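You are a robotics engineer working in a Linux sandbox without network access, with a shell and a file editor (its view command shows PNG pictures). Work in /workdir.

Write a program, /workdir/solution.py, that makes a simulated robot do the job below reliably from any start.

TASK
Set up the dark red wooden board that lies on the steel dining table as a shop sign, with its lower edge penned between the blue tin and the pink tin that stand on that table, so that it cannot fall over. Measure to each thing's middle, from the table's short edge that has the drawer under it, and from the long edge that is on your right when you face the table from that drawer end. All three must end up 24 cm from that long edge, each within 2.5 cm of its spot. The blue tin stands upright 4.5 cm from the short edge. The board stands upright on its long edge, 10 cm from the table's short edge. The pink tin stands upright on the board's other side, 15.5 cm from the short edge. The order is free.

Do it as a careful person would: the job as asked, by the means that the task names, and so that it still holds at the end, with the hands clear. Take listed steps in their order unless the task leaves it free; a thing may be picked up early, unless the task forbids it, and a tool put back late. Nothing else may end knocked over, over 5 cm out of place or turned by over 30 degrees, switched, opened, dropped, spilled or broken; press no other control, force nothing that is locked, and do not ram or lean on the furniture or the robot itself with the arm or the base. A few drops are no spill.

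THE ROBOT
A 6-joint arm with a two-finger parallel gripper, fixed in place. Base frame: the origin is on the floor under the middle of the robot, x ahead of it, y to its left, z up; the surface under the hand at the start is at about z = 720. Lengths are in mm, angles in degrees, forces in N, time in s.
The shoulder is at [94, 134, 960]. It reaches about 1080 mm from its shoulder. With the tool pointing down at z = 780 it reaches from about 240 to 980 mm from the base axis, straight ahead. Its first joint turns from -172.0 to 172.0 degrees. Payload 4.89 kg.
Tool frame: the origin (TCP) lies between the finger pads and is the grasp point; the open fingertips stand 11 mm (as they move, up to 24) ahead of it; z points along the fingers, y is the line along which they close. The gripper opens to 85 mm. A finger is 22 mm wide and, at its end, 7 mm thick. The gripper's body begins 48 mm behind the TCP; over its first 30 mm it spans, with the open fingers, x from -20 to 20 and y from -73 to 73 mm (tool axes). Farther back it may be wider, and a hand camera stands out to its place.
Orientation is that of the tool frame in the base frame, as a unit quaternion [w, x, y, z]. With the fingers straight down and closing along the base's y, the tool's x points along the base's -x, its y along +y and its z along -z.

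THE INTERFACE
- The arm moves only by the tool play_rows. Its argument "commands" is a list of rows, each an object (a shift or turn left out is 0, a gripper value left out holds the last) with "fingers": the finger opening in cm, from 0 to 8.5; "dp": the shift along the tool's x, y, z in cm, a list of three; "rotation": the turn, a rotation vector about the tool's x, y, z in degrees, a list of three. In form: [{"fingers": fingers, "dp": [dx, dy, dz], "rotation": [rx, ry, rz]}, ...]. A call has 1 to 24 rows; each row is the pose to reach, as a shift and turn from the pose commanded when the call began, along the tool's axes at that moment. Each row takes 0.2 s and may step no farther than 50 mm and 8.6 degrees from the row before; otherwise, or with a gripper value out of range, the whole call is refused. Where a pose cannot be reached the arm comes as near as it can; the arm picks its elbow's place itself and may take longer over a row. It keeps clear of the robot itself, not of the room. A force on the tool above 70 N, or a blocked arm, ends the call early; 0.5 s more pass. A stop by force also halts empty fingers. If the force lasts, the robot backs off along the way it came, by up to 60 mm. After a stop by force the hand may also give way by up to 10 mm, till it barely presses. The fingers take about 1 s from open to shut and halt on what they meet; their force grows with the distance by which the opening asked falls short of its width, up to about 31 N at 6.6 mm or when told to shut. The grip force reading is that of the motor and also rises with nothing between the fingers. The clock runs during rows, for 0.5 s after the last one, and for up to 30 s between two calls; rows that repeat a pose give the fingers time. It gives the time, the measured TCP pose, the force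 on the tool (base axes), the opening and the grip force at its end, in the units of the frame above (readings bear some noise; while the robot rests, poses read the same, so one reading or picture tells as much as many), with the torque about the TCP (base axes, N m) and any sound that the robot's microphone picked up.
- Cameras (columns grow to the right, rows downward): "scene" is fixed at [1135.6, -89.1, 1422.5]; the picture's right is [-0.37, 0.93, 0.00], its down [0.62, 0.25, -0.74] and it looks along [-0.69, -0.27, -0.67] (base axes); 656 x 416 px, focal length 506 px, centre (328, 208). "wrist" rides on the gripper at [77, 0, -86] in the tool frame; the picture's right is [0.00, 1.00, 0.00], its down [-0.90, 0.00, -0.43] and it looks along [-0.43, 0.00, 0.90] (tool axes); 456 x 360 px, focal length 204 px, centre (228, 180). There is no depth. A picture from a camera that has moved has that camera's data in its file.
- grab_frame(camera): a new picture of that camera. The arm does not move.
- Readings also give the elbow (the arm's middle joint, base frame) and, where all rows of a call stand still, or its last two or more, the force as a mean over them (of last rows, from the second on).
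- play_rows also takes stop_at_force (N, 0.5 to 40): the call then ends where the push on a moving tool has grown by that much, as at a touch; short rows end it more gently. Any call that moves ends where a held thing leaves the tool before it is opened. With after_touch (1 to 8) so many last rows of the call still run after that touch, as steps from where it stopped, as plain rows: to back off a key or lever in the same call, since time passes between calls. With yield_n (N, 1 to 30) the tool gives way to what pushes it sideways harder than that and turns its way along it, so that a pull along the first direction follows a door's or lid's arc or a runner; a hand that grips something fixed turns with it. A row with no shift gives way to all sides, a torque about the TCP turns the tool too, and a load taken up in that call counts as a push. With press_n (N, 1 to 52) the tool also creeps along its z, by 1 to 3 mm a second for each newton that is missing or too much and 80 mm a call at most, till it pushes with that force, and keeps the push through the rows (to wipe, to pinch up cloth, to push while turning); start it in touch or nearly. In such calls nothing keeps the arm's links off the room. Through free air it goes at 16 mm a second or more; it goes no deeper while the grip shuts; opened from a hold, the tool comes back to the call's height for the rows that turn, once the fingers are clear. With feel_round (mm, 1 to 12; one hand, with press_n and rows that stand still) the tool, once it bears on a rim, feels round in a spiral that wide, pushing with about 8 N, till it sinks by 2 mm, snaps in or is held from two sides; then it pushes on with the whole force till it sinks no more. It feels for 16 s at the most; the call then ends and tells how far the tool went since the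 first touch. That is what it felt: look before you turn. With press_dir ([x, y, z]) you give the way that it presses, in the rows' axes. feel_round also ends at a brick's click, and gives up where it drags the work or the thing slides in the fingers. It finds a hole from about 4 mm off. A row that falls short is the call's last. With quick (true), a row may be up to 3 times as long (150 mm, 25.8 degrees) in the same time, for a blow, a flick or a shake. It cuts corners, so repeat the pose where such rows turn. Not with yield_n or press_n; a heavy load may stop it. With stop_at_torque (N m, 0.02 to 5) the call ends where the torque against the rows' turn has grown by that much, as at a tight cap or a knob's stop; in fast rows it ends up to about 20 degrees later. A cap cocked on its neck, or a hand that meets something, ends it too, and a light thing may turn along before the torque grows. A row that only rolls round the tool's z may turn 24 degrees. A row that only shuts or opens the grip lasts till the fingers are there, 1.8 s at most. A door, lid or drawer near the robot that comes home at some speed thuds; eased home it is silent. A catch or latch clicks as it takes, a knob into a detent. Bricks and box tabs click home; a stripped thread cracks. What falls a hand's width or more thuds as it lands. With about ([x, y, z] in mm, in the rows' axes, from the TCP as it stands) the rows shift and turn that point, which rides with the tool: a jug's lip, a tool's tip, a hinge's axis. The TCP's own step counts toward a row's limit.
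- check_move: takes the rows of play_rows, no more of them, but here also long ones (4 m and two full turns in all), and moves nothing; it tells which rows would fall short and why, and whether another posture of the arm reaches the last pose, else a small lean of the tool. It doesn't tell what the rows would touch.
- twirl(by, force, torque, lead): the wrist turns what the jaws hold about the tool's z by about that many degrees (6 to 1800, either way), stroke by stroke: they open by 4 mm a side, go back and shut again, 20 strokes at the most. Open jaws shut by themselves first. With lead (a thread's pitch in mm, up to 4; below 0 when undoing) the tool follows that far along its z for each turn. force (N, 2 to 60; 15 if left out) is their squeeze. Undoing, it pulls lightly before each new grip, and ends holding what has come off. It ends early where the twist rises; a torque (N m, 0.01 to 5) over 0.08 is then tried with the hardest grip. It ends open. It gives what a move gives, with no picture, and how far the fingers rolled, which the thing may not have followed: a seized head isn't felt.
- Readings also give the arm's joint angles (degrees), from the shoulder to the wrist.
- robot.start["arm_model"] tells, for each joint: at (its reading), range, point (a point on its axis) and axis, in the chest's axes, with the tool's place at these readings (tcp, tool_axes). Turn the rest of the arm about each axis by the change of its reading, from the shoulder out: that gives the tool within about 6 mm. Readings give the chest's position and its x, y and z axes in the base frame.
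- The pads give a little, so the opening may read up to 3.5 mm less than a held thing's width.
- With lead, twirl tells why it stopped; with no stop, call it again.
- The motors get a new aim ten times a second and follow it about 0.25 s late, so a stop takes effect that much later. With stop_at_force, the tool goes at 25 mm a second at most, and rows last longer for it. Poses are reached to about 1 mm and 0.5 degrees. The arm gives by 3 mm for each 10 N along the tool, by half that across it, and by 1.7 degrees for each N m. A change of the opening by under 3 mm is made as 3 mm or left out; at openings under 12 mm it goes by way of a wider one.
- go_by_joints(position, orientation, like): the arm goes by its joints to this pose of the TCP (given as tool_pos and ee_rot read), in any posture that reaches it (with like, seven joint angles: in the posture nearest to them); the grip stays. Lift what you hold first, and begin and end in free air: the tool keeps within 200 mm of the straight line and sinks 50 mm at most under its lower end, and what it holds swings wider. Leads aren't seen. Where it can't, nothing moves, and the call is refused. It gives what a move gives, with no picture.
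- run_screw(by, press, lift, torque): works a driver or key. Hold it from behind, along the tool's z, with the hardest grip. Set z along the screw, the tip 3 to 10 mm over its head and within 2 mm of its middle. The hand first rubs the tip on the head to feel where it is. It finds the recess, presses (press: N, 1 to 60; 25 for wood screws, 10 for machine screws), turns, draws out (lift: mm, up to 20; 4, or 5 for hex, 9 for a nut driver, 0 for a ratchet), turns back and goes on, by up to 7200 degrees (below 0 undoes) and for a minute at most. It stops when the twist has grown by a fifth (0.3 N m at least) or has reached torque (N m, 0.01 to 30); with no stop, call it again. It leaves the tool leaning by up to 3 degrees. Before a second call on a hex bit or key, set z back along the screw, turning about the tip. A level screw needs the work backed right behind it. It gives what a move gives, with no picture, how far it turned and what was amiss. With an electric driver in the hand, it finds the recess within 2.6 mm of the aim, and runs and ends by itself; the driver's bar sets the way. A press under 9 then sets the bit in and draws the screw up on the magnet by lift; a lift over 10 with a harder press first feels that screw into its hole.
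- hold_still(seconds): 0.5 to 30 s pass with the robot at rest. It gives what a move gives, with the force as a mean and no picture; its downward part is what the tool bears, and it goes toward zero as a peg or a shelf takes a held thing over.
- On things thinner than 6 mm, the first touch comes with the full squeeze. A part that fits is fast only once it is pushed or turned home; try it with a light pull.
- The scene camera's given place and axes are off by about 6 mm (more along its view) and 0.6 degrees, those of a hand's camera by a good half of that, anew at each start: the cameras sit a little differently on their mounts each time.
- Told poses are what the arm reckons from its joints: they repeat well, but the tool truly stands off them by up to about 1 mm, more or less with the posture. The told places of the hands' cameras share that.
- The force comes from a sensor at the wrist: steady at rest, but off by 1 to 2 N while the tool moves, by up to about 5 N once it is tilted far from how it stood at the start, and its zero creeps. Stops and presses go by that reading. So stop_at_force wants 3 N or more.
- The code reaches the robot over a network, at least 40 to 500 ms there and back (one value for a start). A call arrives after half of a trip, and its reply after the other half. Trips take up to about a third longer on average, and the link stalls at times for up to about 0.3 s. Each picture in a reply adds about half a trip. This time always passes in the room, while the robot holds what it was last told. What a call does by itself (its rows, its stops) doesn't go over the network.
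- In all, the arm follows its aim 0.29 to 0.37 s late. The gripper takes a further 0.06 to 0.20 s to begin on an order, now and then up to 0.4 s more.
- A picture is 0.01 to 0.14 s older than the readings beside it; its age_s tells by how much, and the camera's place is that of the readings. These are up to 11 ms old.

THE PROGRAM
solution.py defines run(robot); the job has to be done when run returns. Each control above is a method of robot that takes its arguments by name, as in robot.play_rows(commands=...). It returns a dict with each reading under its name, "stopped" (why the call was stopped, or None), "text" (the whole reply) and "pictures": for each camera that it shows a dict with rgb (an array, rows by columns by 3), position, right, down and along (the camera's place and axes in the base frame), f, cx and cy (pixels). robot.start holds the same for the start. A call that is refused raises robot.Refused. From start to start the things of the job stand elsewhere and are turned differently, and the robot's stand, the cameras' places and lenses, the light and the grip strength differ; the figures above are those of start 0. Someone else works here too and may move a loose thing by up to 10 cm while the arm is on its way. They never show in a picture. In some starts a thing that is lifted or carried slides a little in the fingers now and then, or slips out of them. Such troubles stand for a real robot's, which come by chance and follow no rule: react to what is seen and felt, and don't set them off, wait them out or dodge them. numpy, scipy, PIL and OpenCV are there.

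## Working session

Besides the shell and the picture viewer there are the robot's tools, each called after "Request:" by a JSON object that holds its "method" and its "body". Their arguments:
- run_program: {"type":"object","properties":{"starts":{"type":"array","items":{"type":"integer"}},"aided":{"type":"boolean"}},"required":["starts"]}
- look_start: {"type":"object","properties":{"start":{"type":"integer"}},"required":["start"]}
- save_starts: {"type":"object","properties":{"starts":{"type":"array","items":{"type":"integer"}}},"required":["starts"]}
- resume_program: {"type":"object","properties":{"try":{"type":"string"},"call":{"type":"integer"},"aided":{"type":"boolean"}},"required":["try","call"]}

Start 0 reads:
time_s: 0.0
tool_pos: [541.8, 17.4, 952.4]
ee_rot: [-0.001, 0.001, 1.0, 0.0]
force: [0.0, 0.0, 0.0]
ft_torque: [0.0, 0.0, 0.0]
opening: 85.2
finger_force: 0.0
joint angles: [-14.1, 2.8, 0.0, 116.2, 118.9, 90.0, -13.9]
elbow: [82.1, 2.0, 1384.0]
chest position: [-0.1, 0.2, 960.0]
chest axes: [[1.0, 0.0, 0.0], [0.0, 1.0, 0.0], [0.0, 0.0, 1.0]]
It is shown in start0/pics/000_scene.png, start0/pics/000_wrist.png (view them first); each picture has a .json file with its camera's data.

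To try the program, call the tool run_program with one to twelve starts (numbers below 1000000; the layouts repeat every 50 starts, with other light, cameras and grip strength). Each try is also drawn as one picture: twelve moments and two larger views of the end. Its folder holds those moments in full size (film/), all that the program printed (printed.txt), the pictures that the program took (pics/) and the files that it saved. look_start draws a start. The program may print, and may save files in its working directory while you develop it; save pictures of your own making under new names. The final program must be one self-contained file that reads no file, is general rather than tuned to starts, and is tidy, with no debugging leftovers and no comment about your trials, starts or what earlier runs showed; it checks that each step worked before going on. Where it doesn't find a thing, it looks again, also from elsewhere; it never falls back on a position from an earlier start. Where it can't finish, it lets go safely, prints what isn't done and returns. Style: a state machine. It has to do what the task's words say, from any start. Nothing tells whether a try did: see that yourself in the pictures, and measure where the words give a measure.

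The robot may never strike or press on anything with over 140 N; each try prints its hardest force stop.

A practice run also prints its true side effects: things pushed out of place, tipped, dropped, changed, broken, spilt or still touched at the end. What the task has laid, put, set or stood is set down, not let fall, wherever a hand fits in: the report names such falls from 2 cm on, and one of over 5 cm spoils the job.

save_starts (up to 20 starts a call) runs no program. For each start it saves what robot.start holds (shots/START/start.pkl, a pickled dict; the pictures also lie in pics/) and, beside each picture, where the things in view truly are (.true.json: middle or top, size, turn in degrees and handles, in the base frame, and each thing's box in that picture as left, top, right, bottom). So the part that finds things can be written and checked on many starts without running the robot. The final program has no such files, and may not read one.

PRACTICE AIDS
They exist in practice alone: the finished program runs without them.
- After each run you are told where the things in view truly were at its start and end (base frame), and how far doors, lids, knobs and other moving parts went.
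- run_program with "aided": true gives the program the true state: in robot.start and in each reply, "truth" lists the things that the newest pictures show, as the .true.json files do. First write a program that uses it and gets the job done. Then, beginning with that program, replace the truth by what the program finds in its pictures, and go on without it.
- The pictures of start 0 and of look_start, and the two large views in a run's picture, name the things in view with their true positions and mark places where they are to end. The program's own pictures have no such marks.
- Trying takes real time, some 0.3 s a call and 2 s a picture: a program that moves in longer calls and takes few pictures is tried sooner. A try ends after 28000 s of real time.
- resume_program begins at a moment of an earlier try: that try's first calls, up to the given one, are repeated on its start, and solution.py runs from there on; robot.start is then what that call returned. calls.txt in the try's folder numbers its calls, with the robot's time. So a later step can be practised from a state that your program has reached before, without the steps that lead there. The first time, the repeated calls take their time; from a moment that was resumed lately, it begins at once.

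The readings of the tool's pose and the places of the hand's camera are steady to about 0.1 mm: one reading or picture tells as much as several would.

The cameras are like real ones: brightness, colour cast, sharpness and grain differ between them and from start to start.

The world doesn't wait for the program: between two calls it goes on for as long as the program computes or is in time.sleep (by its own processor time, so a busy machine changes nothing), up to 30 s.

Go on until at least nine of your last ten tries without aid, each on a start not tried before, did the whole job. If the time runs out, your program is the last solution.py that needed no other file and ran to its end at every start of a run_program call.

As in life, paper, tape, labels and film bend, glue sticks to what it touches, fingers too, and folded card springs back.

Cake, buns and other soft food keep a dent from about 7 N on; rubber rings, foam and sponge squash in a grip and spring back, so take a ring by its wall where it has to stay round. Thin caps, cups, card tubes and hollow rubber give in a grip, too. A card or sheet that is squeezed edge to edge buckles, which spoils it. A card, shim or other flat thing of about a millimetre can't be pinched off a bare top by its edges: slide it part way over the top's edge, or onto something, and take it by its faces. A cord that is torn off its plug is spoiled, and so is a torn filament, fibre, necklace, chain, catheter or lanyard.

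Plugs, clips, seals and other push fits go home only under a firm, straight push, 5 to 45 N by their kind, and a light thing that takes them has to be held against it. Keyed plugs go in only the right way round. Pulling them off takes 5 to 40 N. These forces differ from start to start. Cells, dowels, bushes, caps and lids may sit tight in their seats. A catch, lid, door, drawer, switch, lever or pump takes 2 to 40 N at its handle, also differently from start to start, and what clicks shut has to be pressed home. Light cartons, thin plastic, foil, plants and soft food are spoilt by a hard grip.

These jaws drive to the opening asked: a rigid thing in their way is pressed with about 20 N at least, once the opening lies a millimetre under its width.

```bash
cd /workdir; ls -laR . | head -50; cat start0/pics/*.json; nproc; python3 -c "import cv2, scipy, numpy; print(cv2.__version__, scipy.__version__, numpy.__version__)"
```

```text
.:
total 16
drwxr-xr-x  4 agent agent 4096 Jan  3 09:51 .
drwxr-xr-x 22 root  root  4096 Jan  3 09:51 ..
drwxr-xr-x  2 agent agent 4096 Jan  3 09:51 pics
drwxr-xr-x  3 agent agent 4096 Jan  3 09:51 start0

./pics:
total 8
drwxr-xr-x 2 agent agent 4096 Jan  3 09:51 .
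drwxr-xr-x 4 agent agent 4096 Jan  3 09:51 ..

./start0:
total 12
drwxr-xr-x 3 agent agent 4096 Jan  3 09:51 .
drwxr-xr-x 4 agent agent 4096 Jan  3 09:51 ..
drwxr-xr-x 2 agent agent 4096 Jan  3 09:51 pics

./start0/pics:
total 656
drwxr-xr-x 2 agent agent   4096 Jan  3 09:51 .
drwxr-xr-x 3 agent agent   4096 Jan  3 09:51 ..
-rw-r--r-- 1 agent agent    197 Jan  1  1970 000_scene.json
-rw-r--r-- 1 agent agent 391150 Jan  1  1970 000_scene.png
-rw-r--r-- 1 agent agent    192 Jan  1  1970 000_wrist.json
-rw-r--r-- 1 agent agent 258235 Jan  1  1970 000_wrist.png
{"position": [1135.6, -89.1, 1422.5], "right": [-0.3681, 0.9298, 0.0], "down": [0.6206, 0.2457, -0.7447], "along": [-0.6924, -0.2741, -0.6674], "f": 506.2, "cx": 328.0, "cy": 208.0, "age_s": 0.018}{"position": [464.8, 17.4, 1036.9], "right": [0.0023, 1.0, 0.0013], "down": [0.9033, -0.0026, 0.4289], "along": [0.4289, 0.0002, -0.9034], "f": 203.9, "cx": 228.0, "cy": 180.0, "age_s": 0.041}2
4.12.0 1.16.1 2.3.5
```

View /workdir/start0/pics/000_scene.png

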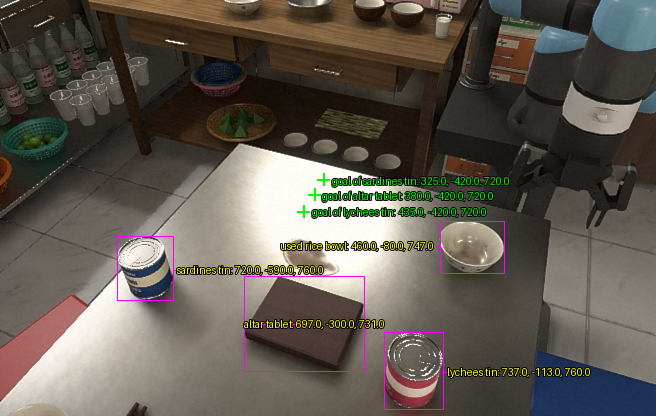

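View /workdir/start0/pics/000_wrist.png

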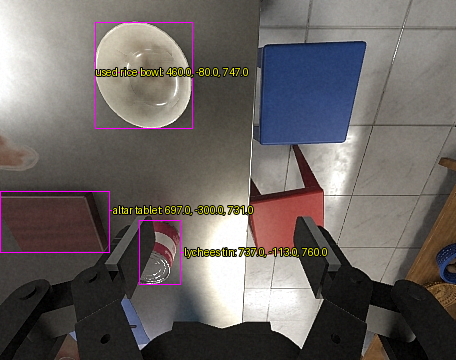

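Request:
{"method": "save_starts", "body": {"starts": [0,1,2,3,4,5,6,7,8,9,10,11,12,13,14,15,16,17,18,19]}}

```text
shots/0: start.pkl, pics/000_scene.true.json, pics/000_wrist.true.json
shots/1: start.pkl, pics/000_scene.true.json, pics/000_wrist.true.json
shots/2: start.pkl, pics/000_scene.true.json, pics/000_wrist.true.json
shots/3: start.pkl, pics/000_scene.true.json, pics/000_wrist.true.json
shots/4: start.pkl, pics/000_scene.true.json, pics/000_wrist.true.json
shots/5: start.pkl, pics/000_scene.true.json, pics/000_wrist.true.json
shots/6: start.pkl, pics/000_scene.true.json, pics/000_wrist.true.json
shots/7: start.pkl, pics/000_scene.true.json, pics/000_wrist.true.json
shots/8: start.pkl, pics/000_scene.true.json, pics/000_wrist.true.json
shots/9: start.pkl, pics/000_scene.true.json, pics/000_wrist.true.json
shots/10: start.pkl, pics/000_scene.true.json, pics/000_wrist.true.json
shots/11: start.pkl, pics/000_scene.true.json, pics/000_wrist.true.json
shots/12: start.pkl, pics/000_scene.true.json, pics/000_wrist.true.json
shots/13: start.pkl, pics/000_scene.true.json, pics/000_wrist.true.json
shots/14: start.pkl, pics/000_scene.true.json, pics/000_wrist.true.json
shots/15: start.pkl, pics/000_scene.true.json, pics/000_wrist.true.json
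shots/16: start.pkl, pics/000_scene.true.json, pics/000_wrist.true.json
shots/17: start.pkl, pics/000_scene.true.json, pics/000_wrist.true.json
shots/18: start.pkl, pics/000_scene.true.json, pics/000_wrist.true.json
shots/19: start.pkl, pics/000_scene.true.json, pics/000_wrist.true.json
```

Request:
{"method": "look_start", "body": {"start": 1}}

```text
time_s: 0.0
tool_pos: [458.5, -218.3, 996.5]
ee_rot: [0.0, 0.002, 1.0, 0.001]
force: [0.0, 0.0, 0.0]
ft_torque: [0.0, 0.0, 0.0]
opening: 85.1
finger_force: 0.0
joint angles: [-45.9, -4.1, 0.0, 115.8, 111.7, 89.9, -45.7]
elbow: [44.0, 27.1, 1384.0]
chest position: [0.2, 0.1, 959.9]
chest axes: [[1.0, 0.0, 0.0], [0.0, 1.0, 0.0], [0.0, 0.0, 1.0]]
pictures: runs/002_start1/pics/000_scene.png, runs/002_start1/pics/000_wrist.png
```

Request:
{"method": "save_starts", "body": {"starts": [20,21,22,23,24,25,26,27,28,29]}}

```text
shots/20: start.pkl, pics/000_scene.true.json, pics/000_wrist.true.json
shots/21: start.pkl, pics/000_scene.true.json, pics/000_wrist.true.json
shots/22: start.pkl, pics/000_scene.true.json, pics/000_wrist.true.json
shots/23: start.pkl, pics/000_scene.true.json, pics/000_wrist.true.json
shots/24: start.pkl, pics/000_scene.true.json, pics/000_wrist.true.json
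shots/25: start.pkl, pics/000_scene.true.json, pics/000_wrist.true.json
shots/26: start.pkl, pics/000_scene.true.json, pics/000_wrist.true.json
shots/27: start.pkl, pics/000_scene.true.json, pics/000_wrist.true.json
shots/28: start.pkl, pics/000_scene.true.json, pics/000_wrist.true.json
shots/29: start.pkl, pics/000_scene.true.json, pics/000_wrist.true.json
```

```bash
cd /workdir; ls -R shots/0; cat shots/0/pics/*.true.json; python3 -c "
import pickle
d=pickle.load(open('shots/0/start.pkl','rb'))
for k,v in d.items():
    if k=='pictures':
        for c,p in v.items(): print(c,{a:(b if a!='rgb' else b.shape) for a,b in p.items()})
    else: print(k,v)
"
```

```text
shots/0:
pics
start.pkl

shots/0/pics:
000_scene.json
000_scene.png
000_scene.true.json
000_wrist.json
000_wrist.png
000_wrist.true.json
{"time_s": 0.0, "things": [{"name": "sardines tin", "centre": [720.0, -590.0, 760.0], "size": [74.0, 74.0, 80.0], "yaw": 80.0, "tilt": 0, "foot_top_z": [720.0, 800.0], "box": [117, 236, 173, 300]}, {"name": "dining table end", "top": [380.0, -420.0, 720.0], "size": [400.0, 160.0], "yaw": -90.0}, {"name": "altar tablet", "centre": [697.0, -300.0, 731.0], "size": [160.0, 22.0, 125.0], "yaw": -90.0, "tilt": 90, "foot_top_z": [720.0, 742.0], "box": [244, 276, 364, 371]}, {"name": "lychees tin", "centre": [737.0, -113.0, 760.0], "size": [74.0, 74.0, 80.0], "yaw": -173.0, "tilt": 0, "foot_top_z": [720.0, 800.0], "box": [384, 332, 443, 409]}, {"name": "used rice bowl", "centre": [460.0, -80.0, 747.0], "size": [112.0, 107.0, 53.0], "yaw": -90.0, "tilt": 0, "foot_top_z": [720.0, 773.0], "box": [440, 221, 504, 273]}]}{"time_s": 0.0, "things": [{"name": "sardines tin", "centre": [720.0, -590.0, 760.0], "size": [74.0, 74.0, 80.0], "yaw": 80.0, "tilt": 0, "foot_top_z": [720.0, 800.0]},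 {"name": "dining table end", "top": [380.0, -420.0, 720.0], "size": [400.0, 160.0], "yaw": -90.0}, {"name": "altar tablet", "centre": [697.0, -300.0, 731.0], "size": [160.0, 22.0, 125.0], "yaw": -90.0, "tilt": 90, "foot_top_z": [720.0, 742.0], "box": [0, 191, 109, 252]}, {"name": "lychees tin", "centre": [737.0, -113.0, 760.0], "size": [74.0, 74.0, 80.0], "yaw": -173.0, "tilt": 0, "foot_top_z": [720.0, 800.0], "box": [139, 220, 180, 284]}, {"name": "used rice bowl", "centre": [460.0, -80.0, 747.0], "size": [112.0, 107.0, 53.0], "yaw": -90.0, "tilt": 0, "foot_top_z": [720.0, 773.0], "box": [95, 22, 192, 128]}]}stopped None
text time_s: 0.0
tool_pos: [541.8, 17.4, 952.4]
ee_rot: [-0.001, 0.001, 1.0, 0.0]
force: [0.0, 0.0, 0.0]
ft_torque: [0.0, 0.0, 0.0]
opening: 85.2
finger_force: 0.0
joint angles: [-14.1, 2.8, 0.0, 116.2, 118.9, 90.0, -13.9]
elbow: [82.1, 2.0, 1384.0]
chest position: [-0.1, 0.2, 960.0]
chest axes: [[1.0, 0.0, 0.0], [0.0, 1.0, 0.0], [0.0, 0.0, 1.0]]
time_s 0.0
tool_pos [541.8, 17.4, 952.4]
ee_rot [-0.001, 0.001, 1.0, 0.0]
force [0.0, 0.0, 0.0]
ft_torque [0.0, 0.0, 0.0]
opening 85.2
finger_force 0.0
joint angles [-14.1, 2.8, 0.0, 116.2, 118.9, 90.0, -13.9]
elbow [82.1, 2.0, 1384.0]
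chest position [-0.1, 0.2, 960.0]
chest axes [[1.0, 0.0, 0.0], [0.0, 1.0, 0.0], [0.0, 0.0, 1.0]]
scene {'position': array([1135.6,  -89.1, 1422.5]), 'right': array([-0.3681,  0.9298,  0.    ]), 'down': array([ 0.6206,  0.2457, -0.7447]), 'along': array([-0.6924, -0.2741, -0.6674]), 'f': 506.2, 'cx': 328.0, 'cy': 208.0, 'age_s': 0.018, 'rgb': (416, 656, 3)}
wrist {'position': array([ 464.8,   17.4, 1036.9]), 'right': array([0.0023, 1.    , 0.0013]), 'down': array([ 0.9033, -0.0026,  0.4289]), 'along': array([ 4.289e-01,  2.000e-04, -9.034e-01]), 'f': 203.9, 'cx': 228.0, 'cy': 180.0, 'age_s': 0.041, 'rgb': (360, 456, 3)}
arm_model {'at': [-14.08, 2.78, 0.0, 116.22, 118.94, 89.99, -13.94], 'range': [[-170.0, 170.0], [-95.0, 112.0], [0.0, 0.0], [2.0, 164.0], [-66.0, 273.0], [-170.0, 170.0], [-175.0, 175.0]], 'point': [[60.0, 0.0, 0.0], [93.6, 133.9, 0.0], [93.6, 133.9, 0.0], [81.7, 1.8, 424.5], [414.3, -81.6, 234.4], [445.2, 41.6, 234.4], [542.0, 17.3, 134.3]], 'axis': [[0.0, 0.0, 1.0], [0.2432, 0.97, 0.0], [0.0, 0.0, 0.0], [0.2432, 0.97, 0.0], [-0.2432, -0.97, 0.0], [-0.97, 0.2432, 0.0012], [-0.0011, 0.0005, -1.0]], 'slides': [False, False, False, False, False, False, False], 'tcp': [541.9, 17.4, -7.7], 'tool_axes': [[-1.0, 0.0024, 0.0011], [0.0024, 1.0, 0.0005], [-0.0011, 0.0005, -1.0]]}
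```

View /workdir/runs/002_start1/pics/000_scene.png

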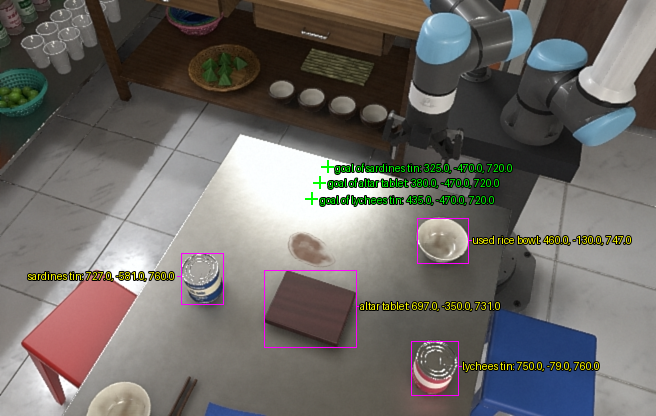

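```bash
cd /workdir; cat > tab.py <<'E'
import json,pickle,glob,os
import numpy as np, cv2
S=sorted(int(os.path.basename(p)) for p in glob.glob('shots/*'))
for s in S:
    t=json.load(open(f'shots/{s}/pics/000_scene.true.json'))
    d=pickle.load(open(f'shots/{s}/start.pkl','rb'))
    o=f'{s:2d} '
    for th in sorted(t['things'],key=lambda a:a['name']):
        o+=f"{th['name'][:6]} {[int(v) for v in th.get('centre',th.get('top'))]} {th['size'] if th['name'][0] in 'a' else ''} y{th['yaw']:.0f} | "
    print(o)
for s in S:
    d=pickle.load(open(f'shots/{s}/start.pkl','rb'))
    p=d['pictures']['scene'];w=d['pictures']['wrist']
    print(s,d['tool_pos'],d['ee_rot'],d['chest position'],p['position'],p['along'],p['f'],w['f'],p['rgb'].shape,w['rgb'].shape)
for k in range(0,len(S),6):
    ims=[pickle.load(open(f'shots/{s}/start.pkl','rb'))['pictures']['scene']['rgb'] for s in S[k:k+6]]
    while len(ims)<6: ims.append(ims[0]*0)
    m=np.vstack([np.hstack(ims[i:i+2]) for i in (0,2,4)])
    cv2.imwrite(f'pics/m{k//6}.png',m[...,::-1])
E
python3 tab.py
```

```text
 0 altar  [697, -300, 731] [160.0, 22.0, 125.0] y-90 | dining [380, -420, 720]  y-90 | lychee [737, -113, 760]  y-173 | sardin [720, -590, 760]  y80 | used r [460, -80, 747]  y-90 | 
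 1 altar  [697, -350, 731] [160.0, 22.0, 125.0] y-90 | dining [380, -470, 720]  y-90 | lychee [750, -79, 760]  y-168 | sardin [727, -581, 760]  y100 | used r [460, -130, 747]  y-90 | 
 2 altar  [697, -300, 731] [160.0, 22.0, 125.0] y-90 | dining [380, -420, 720]  y-90 | lychee [755, -123, 760]  y48 | sardin [700, -467, 760]  y-91 | 
 3 altar  [747, -300, 731] [160.0, 22.0, 125.0] y-90 | dining [430, -420, 720]  y-90 | lychee [782, -90, 760]  y25 | sardin [760, -572, 760]  y-8 | 
 4 altar  [747, -350, 731] [160.0, 22.0, 125.0] y-90 | dining [430, -470, 720]  y-90 | lychee [776, -189, 760]  y139 | sardin [716, -622, 760]  y168 | used r [510, -130, 747]  y-90 | Traceback (most recent call last):
  File "/workdir/tab.py", line 9, in <module>
    o+=f"{th['name'][:6]} {[int(v) for v in th.get('centre',th.get('top'))]} {th['size'] if th['name'][0] in 'a' else ''} y{th['yaw']:.0f} | "
                                                                                                                            ~~^^^^^^^
KeyError: 'yaw'
```

```bash
cd /workdir; sed -i "s/th\['yaw'\]:.0f/th.get('yaw',999):.0f/; s/th\['size'\] if/th.get('size') if/" tab.py; python3 tab.py; cat shots/5/pics/000_scene.true.json
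```

```text
 0 altar  [697, -300, 731] [160.0, 22.0, 125.0] y-90 | dining [380, -420, 720]  y-90 | lychee [737, -113, 760]  y-173 | sardin [720, -590, 760]  y80 | used r [460, -80, 747]  y-90 | 
 1 altar  [697, -350, 731] [160.0, 22.0, 125.0] y-90 | dining [380, -470, 720]  y-90 | lychee [750, -79, 760]  y-168 | sardin [727, -581, 760]  y100 | used r [460, -130, 747]  y-90 | 
 2 altar  [697, -300, 731] [160.0, 22.0, 125.0] y-90 | dining [380, -420, 720]  y-90 | lychee [755, -123, 760]  y48 | sardin [700, -467, 760]  y-91 | 
 3 altar  [747, -300, 731] [160.0, 22.0, 125.0] y-90 | dining [430, -420, 720]  y-90 | lychee [782, -90, 760]  y25 | sardin [760, -572, 760]  y-8 | 
 4 altar  [747, -350, 731] [160.0, 22.0, 125.0] y-90 | dining [430, -470, 720]  y-90 | lychee [776, -189, 760]  y139 | sardin [716, -622, 760]  y168 | used r [510, -130, 747]  y-90 | 
 5 altar  [747, -300, 731] [160.0, 22.0, 125.0] y-90 | dining [430, -420, 720]  y-90 | lychee [777, 3, 760]  y-10 | sardin [759, -609, 760]  y100 | table  [492, -300, 623]  y999 | 
 6 altar  [697, -350, 731] [160.0, 22.0, 125.0] y-90 | dining [380, -470, 720]  y-90 | lychee [722, -58, 760]  y111 | sardin [694, -509, 760]  y-167 | used r [460, -130, 747]  y-90 | 
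 7 altar  [747, -400, 731] [160.0, 22.0, 125.0] y-90 | dining [430, -520, 720]  y-90 | lychee [771, -254, 760]  y-62 | sardin [748, -604, 760]  y-78 | table  [492, -400, 623]  y999 | 
 8 altar  [697, -400, 731] [160.0, 22.0, 125.0] y-90 | dining [380, -520, 720]  y-90 | lychee [716, -182, 760]  y160 | sardin [657, -623, 760]  y174 | used r [460, -180, 747]  y-90 | 
 9 altar  [697, -350, 731] [160.0, 22.0, 125.0] y-90 | dining [380, -470, 720]  y-90 | lychee [720, -114, 760]  y-9 | sardin [690, -546, 760]  y-104 | used r [460, -130, 747]  y-90 | 
10 altar  [697, -350, 731] [160.0, 22.0, 125.0] y-90 | dining [380, -470, 720]  y-90 | lychee [736, -70, 760]  y-24 | sardin [681, -622, 760]  y98 | used r [460, -130, 747]  y-90 | 
11 altar  [747, -350, 731] [160.0, 22.0, 125.0] y-90 | dining [430, -470, 720]  y-90 | lychee [802, -196, 760]  y116 | sardin [782, -608, 760]  y101 | 
12 altar  [697, -350, 731] [160.0, 22.0, 125.0] y-90 | dining [380, -470, 720]  y-90 | lychee [761, -134, 760]  y-64 | sardin [713, -643, 760]  y78 | 
13 altar  [697, -300, 731] [160.0, 22.0, 125.0] y-90 | dining [380, -420, 720]  y-90 | lychee [746, -128, 760]  y-17 | sardin [700, -550, 760]  y-90 | table  [441, -300, 623]  y999 | 
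14 altar  [697, -350, 731] [160.0, 22.0, 125.0] y-90 | dining [380, -470, 720]  y-90 | lychee [744, -182, 760]  y-179 | sardin [710, -660, 760]  y-102 | used r [460, -130, 747]  y-90 | 
15 altar  [697, -350, 731] [160.0, 22.0, 125.0] y-90 | dining [380, -470, 720]  y-90 | lychee [720, -202, 760]  y40 | sardin [680, -552, 760]  y175 | used r [460, -130, 747]  y-90 | 
16 altar  [797, -150, 731] [160.0, 22.0, 125.0] y-90 | dining [480, -270, 720]  y-90 | lychee [862, 113, 760]  y149 | sardin [817, -457, 760]  y101 | table  [542, -150, 623]  y999 | used r [560, 70, 747]  y-90 | 
17 altar  [697, -400, 731] [160.0, 22.0, 125.0] y-90 | dining [380, -520, 720]  y-90 | lychee [723, -256, 760]  y17 | sardin [706, -661, 760]  y-100 | table  [442, -400, 623]  y999 | used r [460, -180, 747]  y-90 | 
18 altar  [697, -350, 731] [160.0, 22.0, 125.0] y-90 | dining [380, -470, 720]  y-90 | lychee [773, -177, 760]  y36 | sardin [729, -536, 760]  y-176 | used r [460, -130, 747]  y-90 | 
19 altar  [697, -400, 731] [160.0, 22.0, 125.0] y-90 | dining [380, -520, 720]  y-90 | lychee [741, -190, 760]  y131 | sardin [706, -627, 760]  y-79 | used r [460, -180, 747]  y-90 | 
20 altar  [697, -350, 731] [160.0, 22.0, 125.0] y-90 | dining [380, -470, 720]  y-90 | lychee [718, -142, 760]  y-42 | sardin [674, -603, 760]  y80 | used r [460, -130, 747]  y-90 | 
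21 altar  [747, -300, 731] [160.0, 22.0, 125.0] y-90 | dining [430, -420, 720]  y-90 | lychee [780, -23, 760]  y-139 | sardin [762, -601, 760]  y173 | table  [491, -300, 623]  y999 | used r [510, -80, 747]  y-90 | 
22 altar  [697, -350, 731] [160.0, 22.0, 125.0] y-90 | dining [380, -470, 720]  y-90 | lychee [740, -79, 760]  y10 | sardin [723, -554, 760]  y101 | table  [442, -350, 623]  y999 | used r [460, -130, 747]  y-90 | 
23 altar  [697, -300, 731] [160.0, 22.0, 125.0] y-90 | dining [380, -420, 720]  y-90 | lychee [742, -26, 760]  y-157 | sardin [704, -510, 760]  y-168 | table  [442, -300, 623]  y999 | used r [460, -80, 747]  y-90 | 
24 altar  [697, -400, 731] [160.0, 22.0, 125.0] y-90 | dining [380, -520, 720]  y-90 | lychee [723, -220, 760]  y139 | sardin [700, -650, 760]  y-90 | table  [442, -400, 623]  y999 | used r [460, -180, 747]  y-90 | 
25 altar  [697, -350, 731] [160.0, 22.0, 125.0] y-90 | dining [380, -470, 720]  y-90 | lychee [750, -184, 760]  y-111 | sardin [725, -514, 760]  y81 | table  [442, -350, 623]  y999 | used r [460, -130, 747]  y-90 | 
26 altar  [747, -300, 731] [160.0, 22.0, 125.0] y-90 | dining [430, -420, 720]  y-90 | lychee [827, -91, 760]  y150 | sardin [780, -580, 760]  y79 | table  [492, -300, 623]  y999 | used r [510, -80, 747]  y-90 | 
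27 altar  [697, -350, 731] [160.0, 22.0, 125.0] y-90 | dining [380, -470, 720]  y-90 | lychee [740, -136, 760]  y-69 | sardin [702, -589, 760]  y-173 | table  [442, -350, 623]  y999 | used r [460, -130, 747]  y-90 | 
28 altar  [697, -400, 731] [160.0, 22.0, 125.0] y-90 | dining [380, -520, 720]  y-90 | lychee [752, -245, 760]  y111 | sardin [692, -574, 760]  y80 | table  [441, -400, 623]  y999 | used r [460, -180, 747]  y-90 | 
29 altar  [697, -300, 731] [160.0, 22.0, 125.0] y-90 | dining [380, -420, 720]  y-90 | lychee [725, -106, 760]  y59 | sardin [668, -497, 760]  y-82 | table  [442, -300, 623]  y999 | used r [460, -80, 747]  y-90 | 
0 [541.8, 17.4, 952.4] [-0.001, 0.001, 1.0, 0.0] [-0.1, 0.2, 960.0] [1135.6  -89.1 1422.5] [-0.6924 -0.2741 -0.6674] 506.2 203.9 (416, 656, 3) (360, 456, 3)
1 [458.5, -218.3, 996.5] [0.0, 0.002, 1.0, 0.001] [0.2, 0.1, 959.9] [1214.9 -144.  1806.8] [-0.5652 -0.2055 -0.7989] 571.5 203.9 (416, 656, 3) (360, 456, 3)
2 [318.6, -510.6, 1002.7] [0.0, 0.0, 1.0, 0.0] [-0.1, -0.0, 960.1] [ 742.4  173.5 1475.7] [-0.3096 -0.5521 -0.7742] 453.7 203.9 (416, 656, 3) (360, 456, 3)
3 [280.4, -532.8, 994.4] [0.0, 0.001, 1.0, 0.001] [-0.0, -0.1, 959.9] [1107.6 -243.5 1489.9] [-0.6311 -0.148  -0.7615] 440.8 203.9 (416, 656, 3) (360, 456, 3)
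4 [553.0, -156.4, 1022.2] [0.0, 0.0, 1.0, 0.0] [-0.0, -0.0, 960.0] [ 889.9 -124.2 1546.6] [-0.3672 -0.3385 -0.8664] 449.4 203.9 (416, 656, 3) (360, 456, 3)
5 [335.4, -469.3, 933.3] [0.001, -0.001, 1.0, -0.001] [0.0, 0.0, 960.1] [1003.9 -789.2 1466. ] [-0.4208  0.5007 -0.7565] 427.8 203.9 (416, 656, 3) (360, 456, 3)
6 [469.2, -284.8, 920.1] [0.001, -0.001, 1.0, -0.001] [-0.0, -0.0, 960.0] [  684.5 -1016.3  1342.9] [-0.2395  0.7206 -0.6507] 558.1 203.9 (416, 656, 3) (360, 456, 3)
7 [169.3, -423.1, 934.3] [0.0, 0.0, 1.0, 0.0] [0.1, -0.2, 959.8] [1021.4 -562.2 1493. ] [-0.5851  0.169  -0.7932] 422.2 203.9 (416, 656, 3) (360, 456, 3)
8 [504.6, -142.8, 1019.7] [0.0, 0.0, 1.0, 0.0] [0.1, -0.0, 959.9] [1032.1 -430.6 1461.5] [-0.6569  0.0365 -0.7531] 445.3 203.9 (416, 656, 3) (360, 456, 3)
9 [556.4, 69.7, 1010.8] [0.0, 0.0, 1.0, 0.0] [-0.1, -0.0, 960.1] [ 938.4  139.9 1433.4] [-0.5118 -0.505  -0.695 ] 493.2 203.9 (416, 656, 3) (360, 456, 3)
10 [496.5, -295.7, 974.0] [0.0, 0.0, 1.0, 0.0] [0.2, 0.0, 960.0] [ 735.9 -972.  1411.4] [-0.2564  0.6433 -0.7214] 505.2 203.9 (416, 656, 3) (360, 456, 3)
11 [153.9, -524.7, 958.0] [0.0, 0.0, 1.0, 0.0] [-0.0, -0.2, 960.0] [ 950.4   -1.7 1484.2] [-0.4286 -0.4768 -0.7674] 445.6 203.9 (416, 656, 3) (360, 456, 3)
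12 [156.9, -610.8, 921.0] [0.0, 0.0, 1.0, 0.0] [-0.1, 0.1, 960.0] [ 986.6 -587.8 1546.1] [-0.5236  0.242  -0.8169] 403.2 203.9 (416, 656, 3) (360, 456, 3)
13 [396.0, -466.5, 977.6] [0.0, 0.0, 1.0, 0.0] [0.0, -0.0, 960.0] [1043.2   35.8 1325. ] [-0.6046 -0.4916 -0.6267] 477.1 203.9 (416, 656, 3) (360, 456, 3)
14 [486.1, -102.6, 1017.3] [0.0, 0.0, 1.0, 0.0] [0.0, -0.1, 960.1] [1022.1 -214.7 1519.3] [-0.5696 -0.2273 -0.7898] 450.0 203.9 (416, 656, 3) (360, 456, 3)
15 [550.8, -18.2, 966.1] [0.0, 0.0, 1.0, -0.001] [0.0, -0.0, 959.9] [ 124.9 -867.8 1423.4] [ 0.3739  0.6029 -0.7048] 484.8 203.9 (416, 656, 3) (360, 456, 3)
16 [585.4, 170.7, 931.8] [0.0, 0.0, 1.0, 0.0] [0.0, 0.0, 959.9] [  46.1 -861.9 1798.1] [ 0.4257  0.5146 -0.7443] 571.5 203.9 (416, 656, 3) (360, 456, 3)
17 [232.6, -364.1, 979.4] [0.0, 0.0, 1.0, 0.0] [-0.1, -0.1, 960.1] [ -36.  -637.4 1535.4] [ 0.5988  0.2218 -0.7696] 532.1 203.9 (416, 656, 3) (360, 456, 3)
18 [626.7, 65.1, 966.9] [-0.001, 0.0, 1.0, 0.0] [-0.0, -0.0, 960.0] [ 352.8 -798.7 1566. ] [ 0.1291  0.5332 -0.8361] 390.2 203.9 (416, 656, 3) (360, 456, 3)
19 [432.6, -64.0, 989.7] [0.001, -0.001, 1.0, -0.001] [0.0, -0.0, 959.9] [  57.  -679.3 1573.5] [ 0.4951  0.306  -0.8132] 557.8 203.9 (416, 656, 3) (360, 456, 3)
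20 [598.0, 68.8, 948.2] [0.0, 0.0, 1.0, 0.0] [-0.0, 0.0, 960.1] [ -74.8 -496.3 1573.5] [ 0.5972  0.1679 -0.7844] 537.7 203.9 (416, 656, 3) (360, 456, 3)
21 [429.3, -154.9, 945.6] [-0.001, -0.001, 1.0, 0.0] [-0.1, -0.2, 959.9] [1185.5 -195.7 1456. ] [-0.6901 -0.1685 -0.7039] 470.3 203.9 (416, 656, 3) (360, 456, 3)
22 [430.7, -375.6, 994.0] [0.0, 0.0, 1.0, 0.0] [0.2, 0.1, 960.2] [1322.  -204.5 1700.3] [-0.6883 -0.1274 -0.7142] 571.5 203.9 (416, 656, 3) (360, 456, 3)
23 [395.3, -197.5, 970.3] [0.0, 0.0, 1.0, 0.0] [0.1, -0.0, 960.0] [ 808.2 -960.8 1294.2] [-0.3452  0.7378 -0.58  ] 571.5 203.9 (416, 656, 3) (360, 456, 3)
24 [240.4, -425.9, 968.6] [0.0, 0.0, 1.0, -0.001] [-0.0, 0.1, 960.1] [1137.3 -210.6 1279. ] [-0.7507 -0.3324 -0.571 ] 500.5 203.9 (416, 656, 3) (360, 456, 3)
25 [364.3, -450.6, 930.7] [0.0, 0.0, 1.0, 0.0] [0.2, 0.1, 960.0] [ 479.8 -881.1 1560.7] [-0.0294  0.5262 -0.8498] 526.2 203.9 (416, 656, 3) (360, 456, 3)
26 [451.1, -105.3, 1025.6] [0.0, 0.0, 1.0, 0.0] [0.1, 0.1, 960.0] [ 991.1 -114.2 1580.3] [-0.4336 -0.2729 -0.8588] 400.2 203.9 (416, 656, 3) (360, 456, 3)
27 [287.0, -345.6, 949.6] [0.0, 0.0, 1.0, 0.0] [-0.2, 0.0, 960.1] [1107.1 -129.3 1342.6] [-0.6784 -0.3467 -0.6477] 462.4 203.9 (416, 656, 3) (360, 456, 3)
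28 [410.4, -490.6, 967.1] [0.0, 0.0, 1.0, 0.0] [0.2, 0.0, 959.9] [ 615.2 -987.5 1496.6] [-0.1511  0.6019 -0.7842] 534.4 203.9 (416, 656, 3) (360, 456, 3)
29 [394.1, -246.8, 977.8] [0.0, 0.001, 1.0, 0.0] [0.0, 0.1, 959.9] [1118.7 -283.6 1359.8] [-0.7626 -0.0279 -0.6462] 476.9 203.9 (416, 656, 3) (360, 456, 3)
{"time_s": 0.0, "things": [{"name": "sardines tin", "centre": [759.0, -609.0, 760.0], "size": [74.0, 74.0, 80.0], "yaw": 100.0, "tilt": 0, "foot_top_z": [720.0, 800.0], "box": [261, 323, 310, 386]}, {"name": "dining table end", "top": [430.0, -420.0, 720.0], "size": [400.0, 160.0], "yaw": -90.0}, {"name": "altar tablet", "centre": [747.0, -300.0, 731.0], "size": [160.0, 22.0, 125.0], "yaw": -90.0, "tilt": 90, "foot_top_z": [720.0, 742.0], "box": [339, 210, 431, 291]}, {"name": "lychees tin", "centre": [777.0, 3.0, 760.0], "size": [74.0, 74.0, 80.0], "yaw": -10.0, "tilt": 0, "foot_top_z": [720.0, 800.0], "box": [451, 145, 492, 191]}, {"name": "table drawer", "centre": [492.0, -300.0, 623.0], "handles": [[315.0, -300.0, 636.0]], "moves": "slides", "axis": [-1.0, 0.0, 0.0], "now": 0.0, "shut_open": [0.0, 255.0]}]}
```

View /workdir/pics/m0.png

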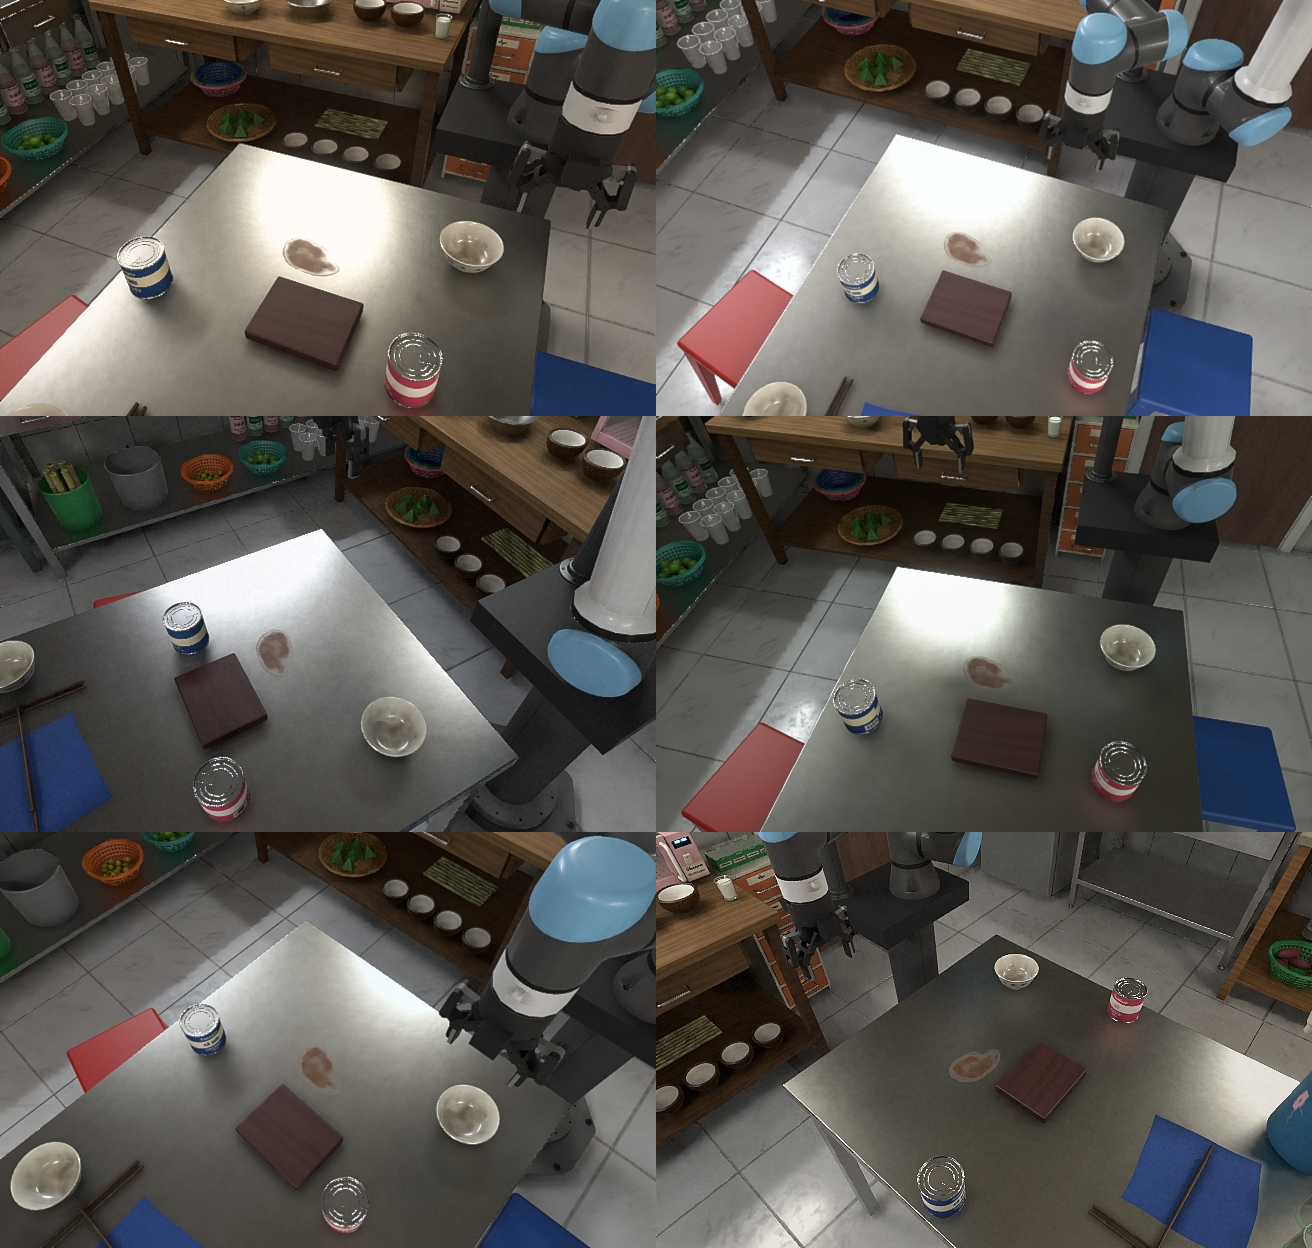

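View /workdir/pics/m2.png

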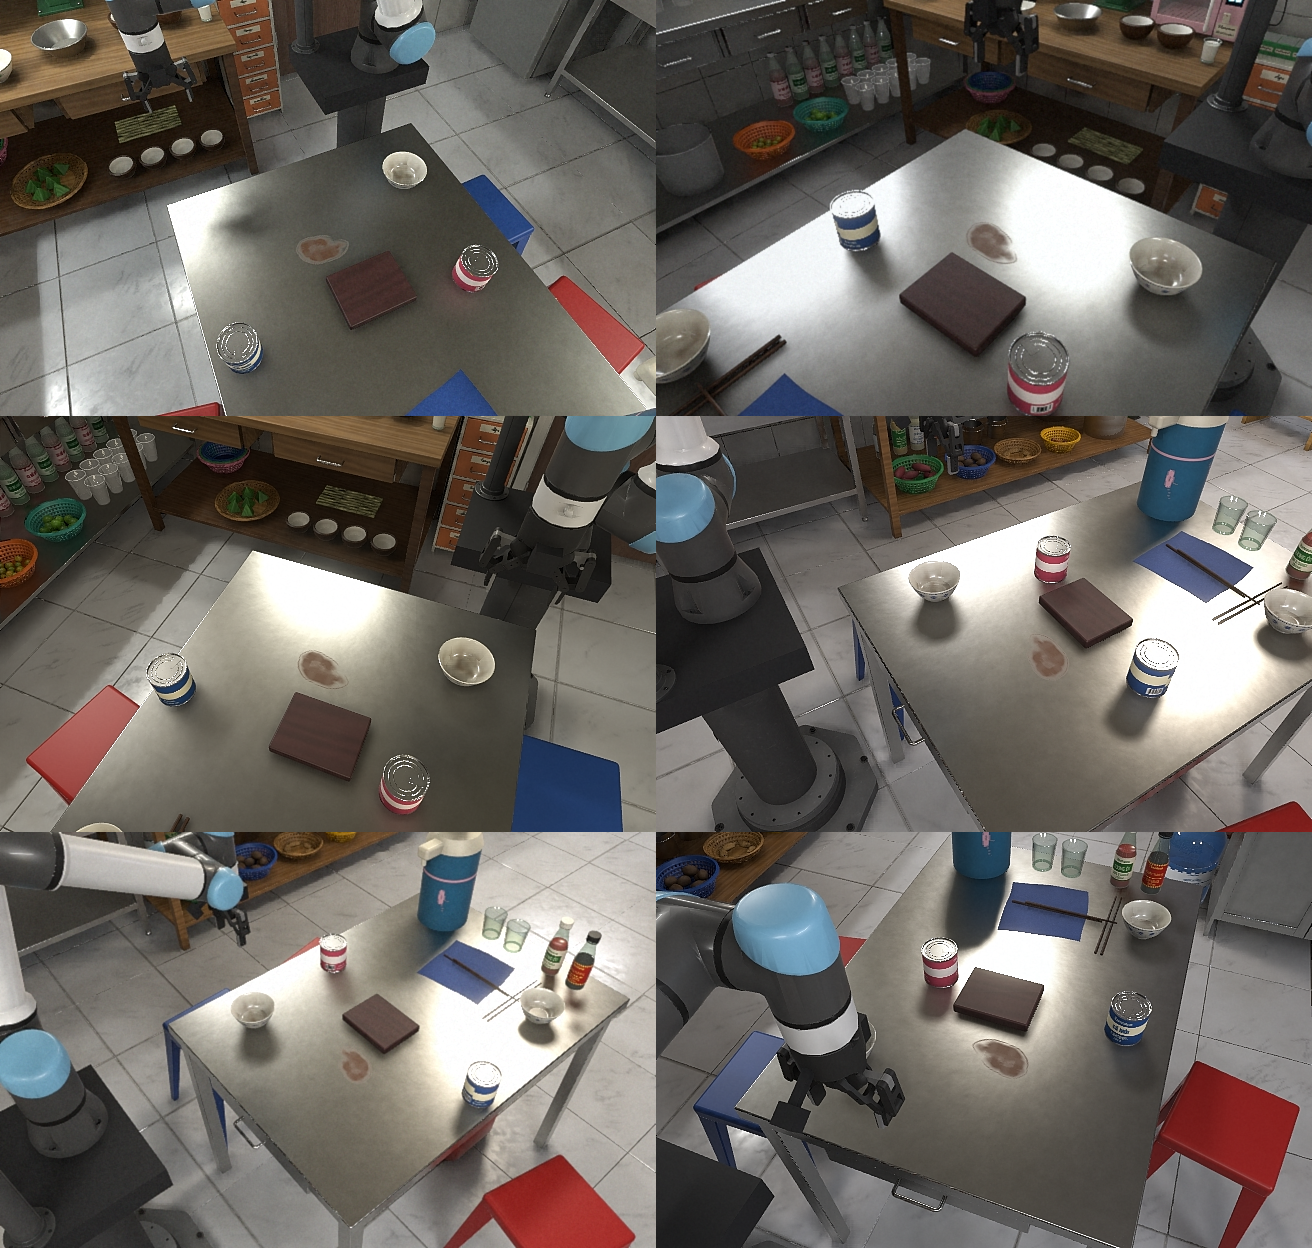

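View /workdir/pics/m3.png

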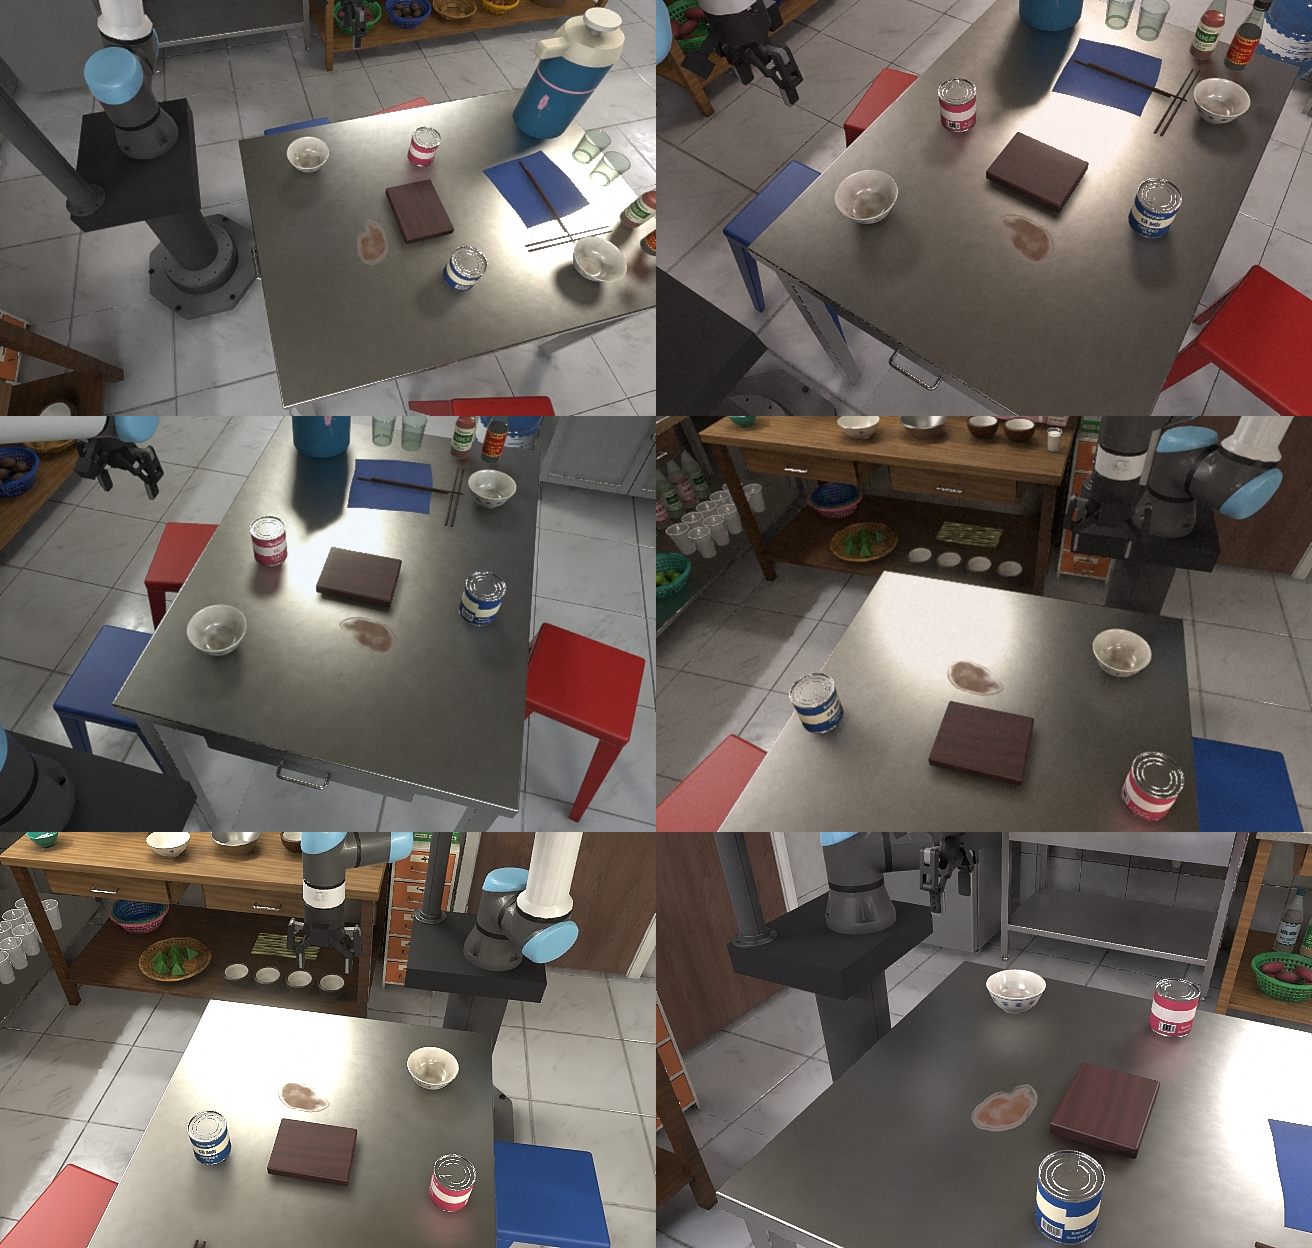

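```bash
cd /workdir; mkdir -p dev; cat > dev/util.py <<'E'
import json,pickle,glob,os
import numpy as np, cv2
def load(s): return pickle.load(open(f'/workdir/shots/{s}/start.pkl','rb'))
def truth(s): return {t['name']:t for t in json.load(open(f'/workdir/shots/{s}/pics/000_scene.true.json'))['things']}
def ray(p,u,v): return p['along']+p['right']*(u-p['cx'])/p['f']+p['down']*(v-p['cy'])/p['f']
def onz(p,u,v,z):
    r=ray(p,u,v); return p['position']+r*(z-p['position'][2])/r[2]
def proj(p,X):
    d=np.asarray(X,float)-p['position']; z=d@p['along']
    return np.stack([p['cx']+p['f']*(d@p['right'])/z,p['cy']+p['f']*(d@p['down'])/z],-1)
def top(p,z,x0=-500,x1=1500,y0=-1100,y1=500,res=2.5):
    xs=np.arange(x1,x0,-res); ys=np.arange(y1,y0,-res)
    X,Y=np.meshgrid(xs,ys,indexing='ij')
    P=np.stack([X,Y,X*0+z],-1)
    uv=proj(p,P).astype(np.float32)
    uv[((P-p['position'])@p['along'])<1]=-10
    return cv2.remap(p['rgb'],uv[...,0],uv[...,1],cv2.INTER_LINEAR)
E
cat > dev/a.py <<'E'
from util import *
p=load(0)['pictures']['scene']
print('wood legs floor',onz(p,145,152,0),onz(p,420,200,0))
p=load(1)['pictures']['scene']
print('wood legs floor',onz(p,123,100,0))
p=load(12)['pictures']['scene']
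print('wood legs floor',onz(p,254,171,0))
print('plate',[onz(p,*q,797) for q in [(318,85),(428,62),(290,47)]])
p=load(18)['pictures']['scene']
print('plate',[onz(p,*q,797) for q in [(186,99),(196,207),(67,207),(81,116)]])
print('table',[onz(p,*q,720) for q in [(240,141),(283,405)]])
p=load(16)['pictures']['scene']
print('table',[onz(p,*q,720) for q in [(170,190),(350,393),(628,168)]])
ims=[]
for s,z in [(18,797),(16,720)]:
    im=top(load(s)['pictures']['scene'],z).copy()
    for x in range(-500,1500,100):
        r=int((1500-x)/2.5); cv2.line(im,(0,r),(12,r),(255,255,0)); cv2.putText(im,str(x),(14,r),0,0.35,(255,255,0))
    for y in range(-1000,500,200):
        c=int((500-y)/2.5); cv2.line(im,(c,0),(c,12),(255,255,0)); cv2.putText(im,str(y),(c,22),0,0.35,(255,255,0))
    ims.append(im)
cv2.imwrite('../pics/t.png',np.hstack(ims)[...,::-1])
E
cd dev; python3 a.py
```

```text
wood legs floor [ -391.37497655 -1639.02560632     0.        ] [-533.10956238 -325.583439      0.        ]
wood legs floor [ -326.28984419 -1710.73357206     0.        ]
wood legs floor [-366.5667645  -371.58415059    0.        ]
plate [array([  98.11003065, -209.09137502,  797.        ]), array([138.91839248, 140.60580805, 797.        ]), array([-110.67923057, -213.2561446 ,  797.        ])]
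plate [array([161.78648071, 153.87382622, 797.        ]), array([ 169.29835384, -232.18099762,  797.        ]), array([-126.72300456, -160.48285196,  797.        ]), array([-125.648551  ,  152.06205655,  797.        ])]
table [array([288.60470968,  28.9591982 , 720.        ]), array([ 290.21437052, -684.62209816,  720.        ])]
table [array([385.40215265, 194.75795464, 720.        ]), array([ 384.81621046, -520.2032111 ,  720.        ]), array([1380.46896612, -521.65639969,  720.        ])]
```

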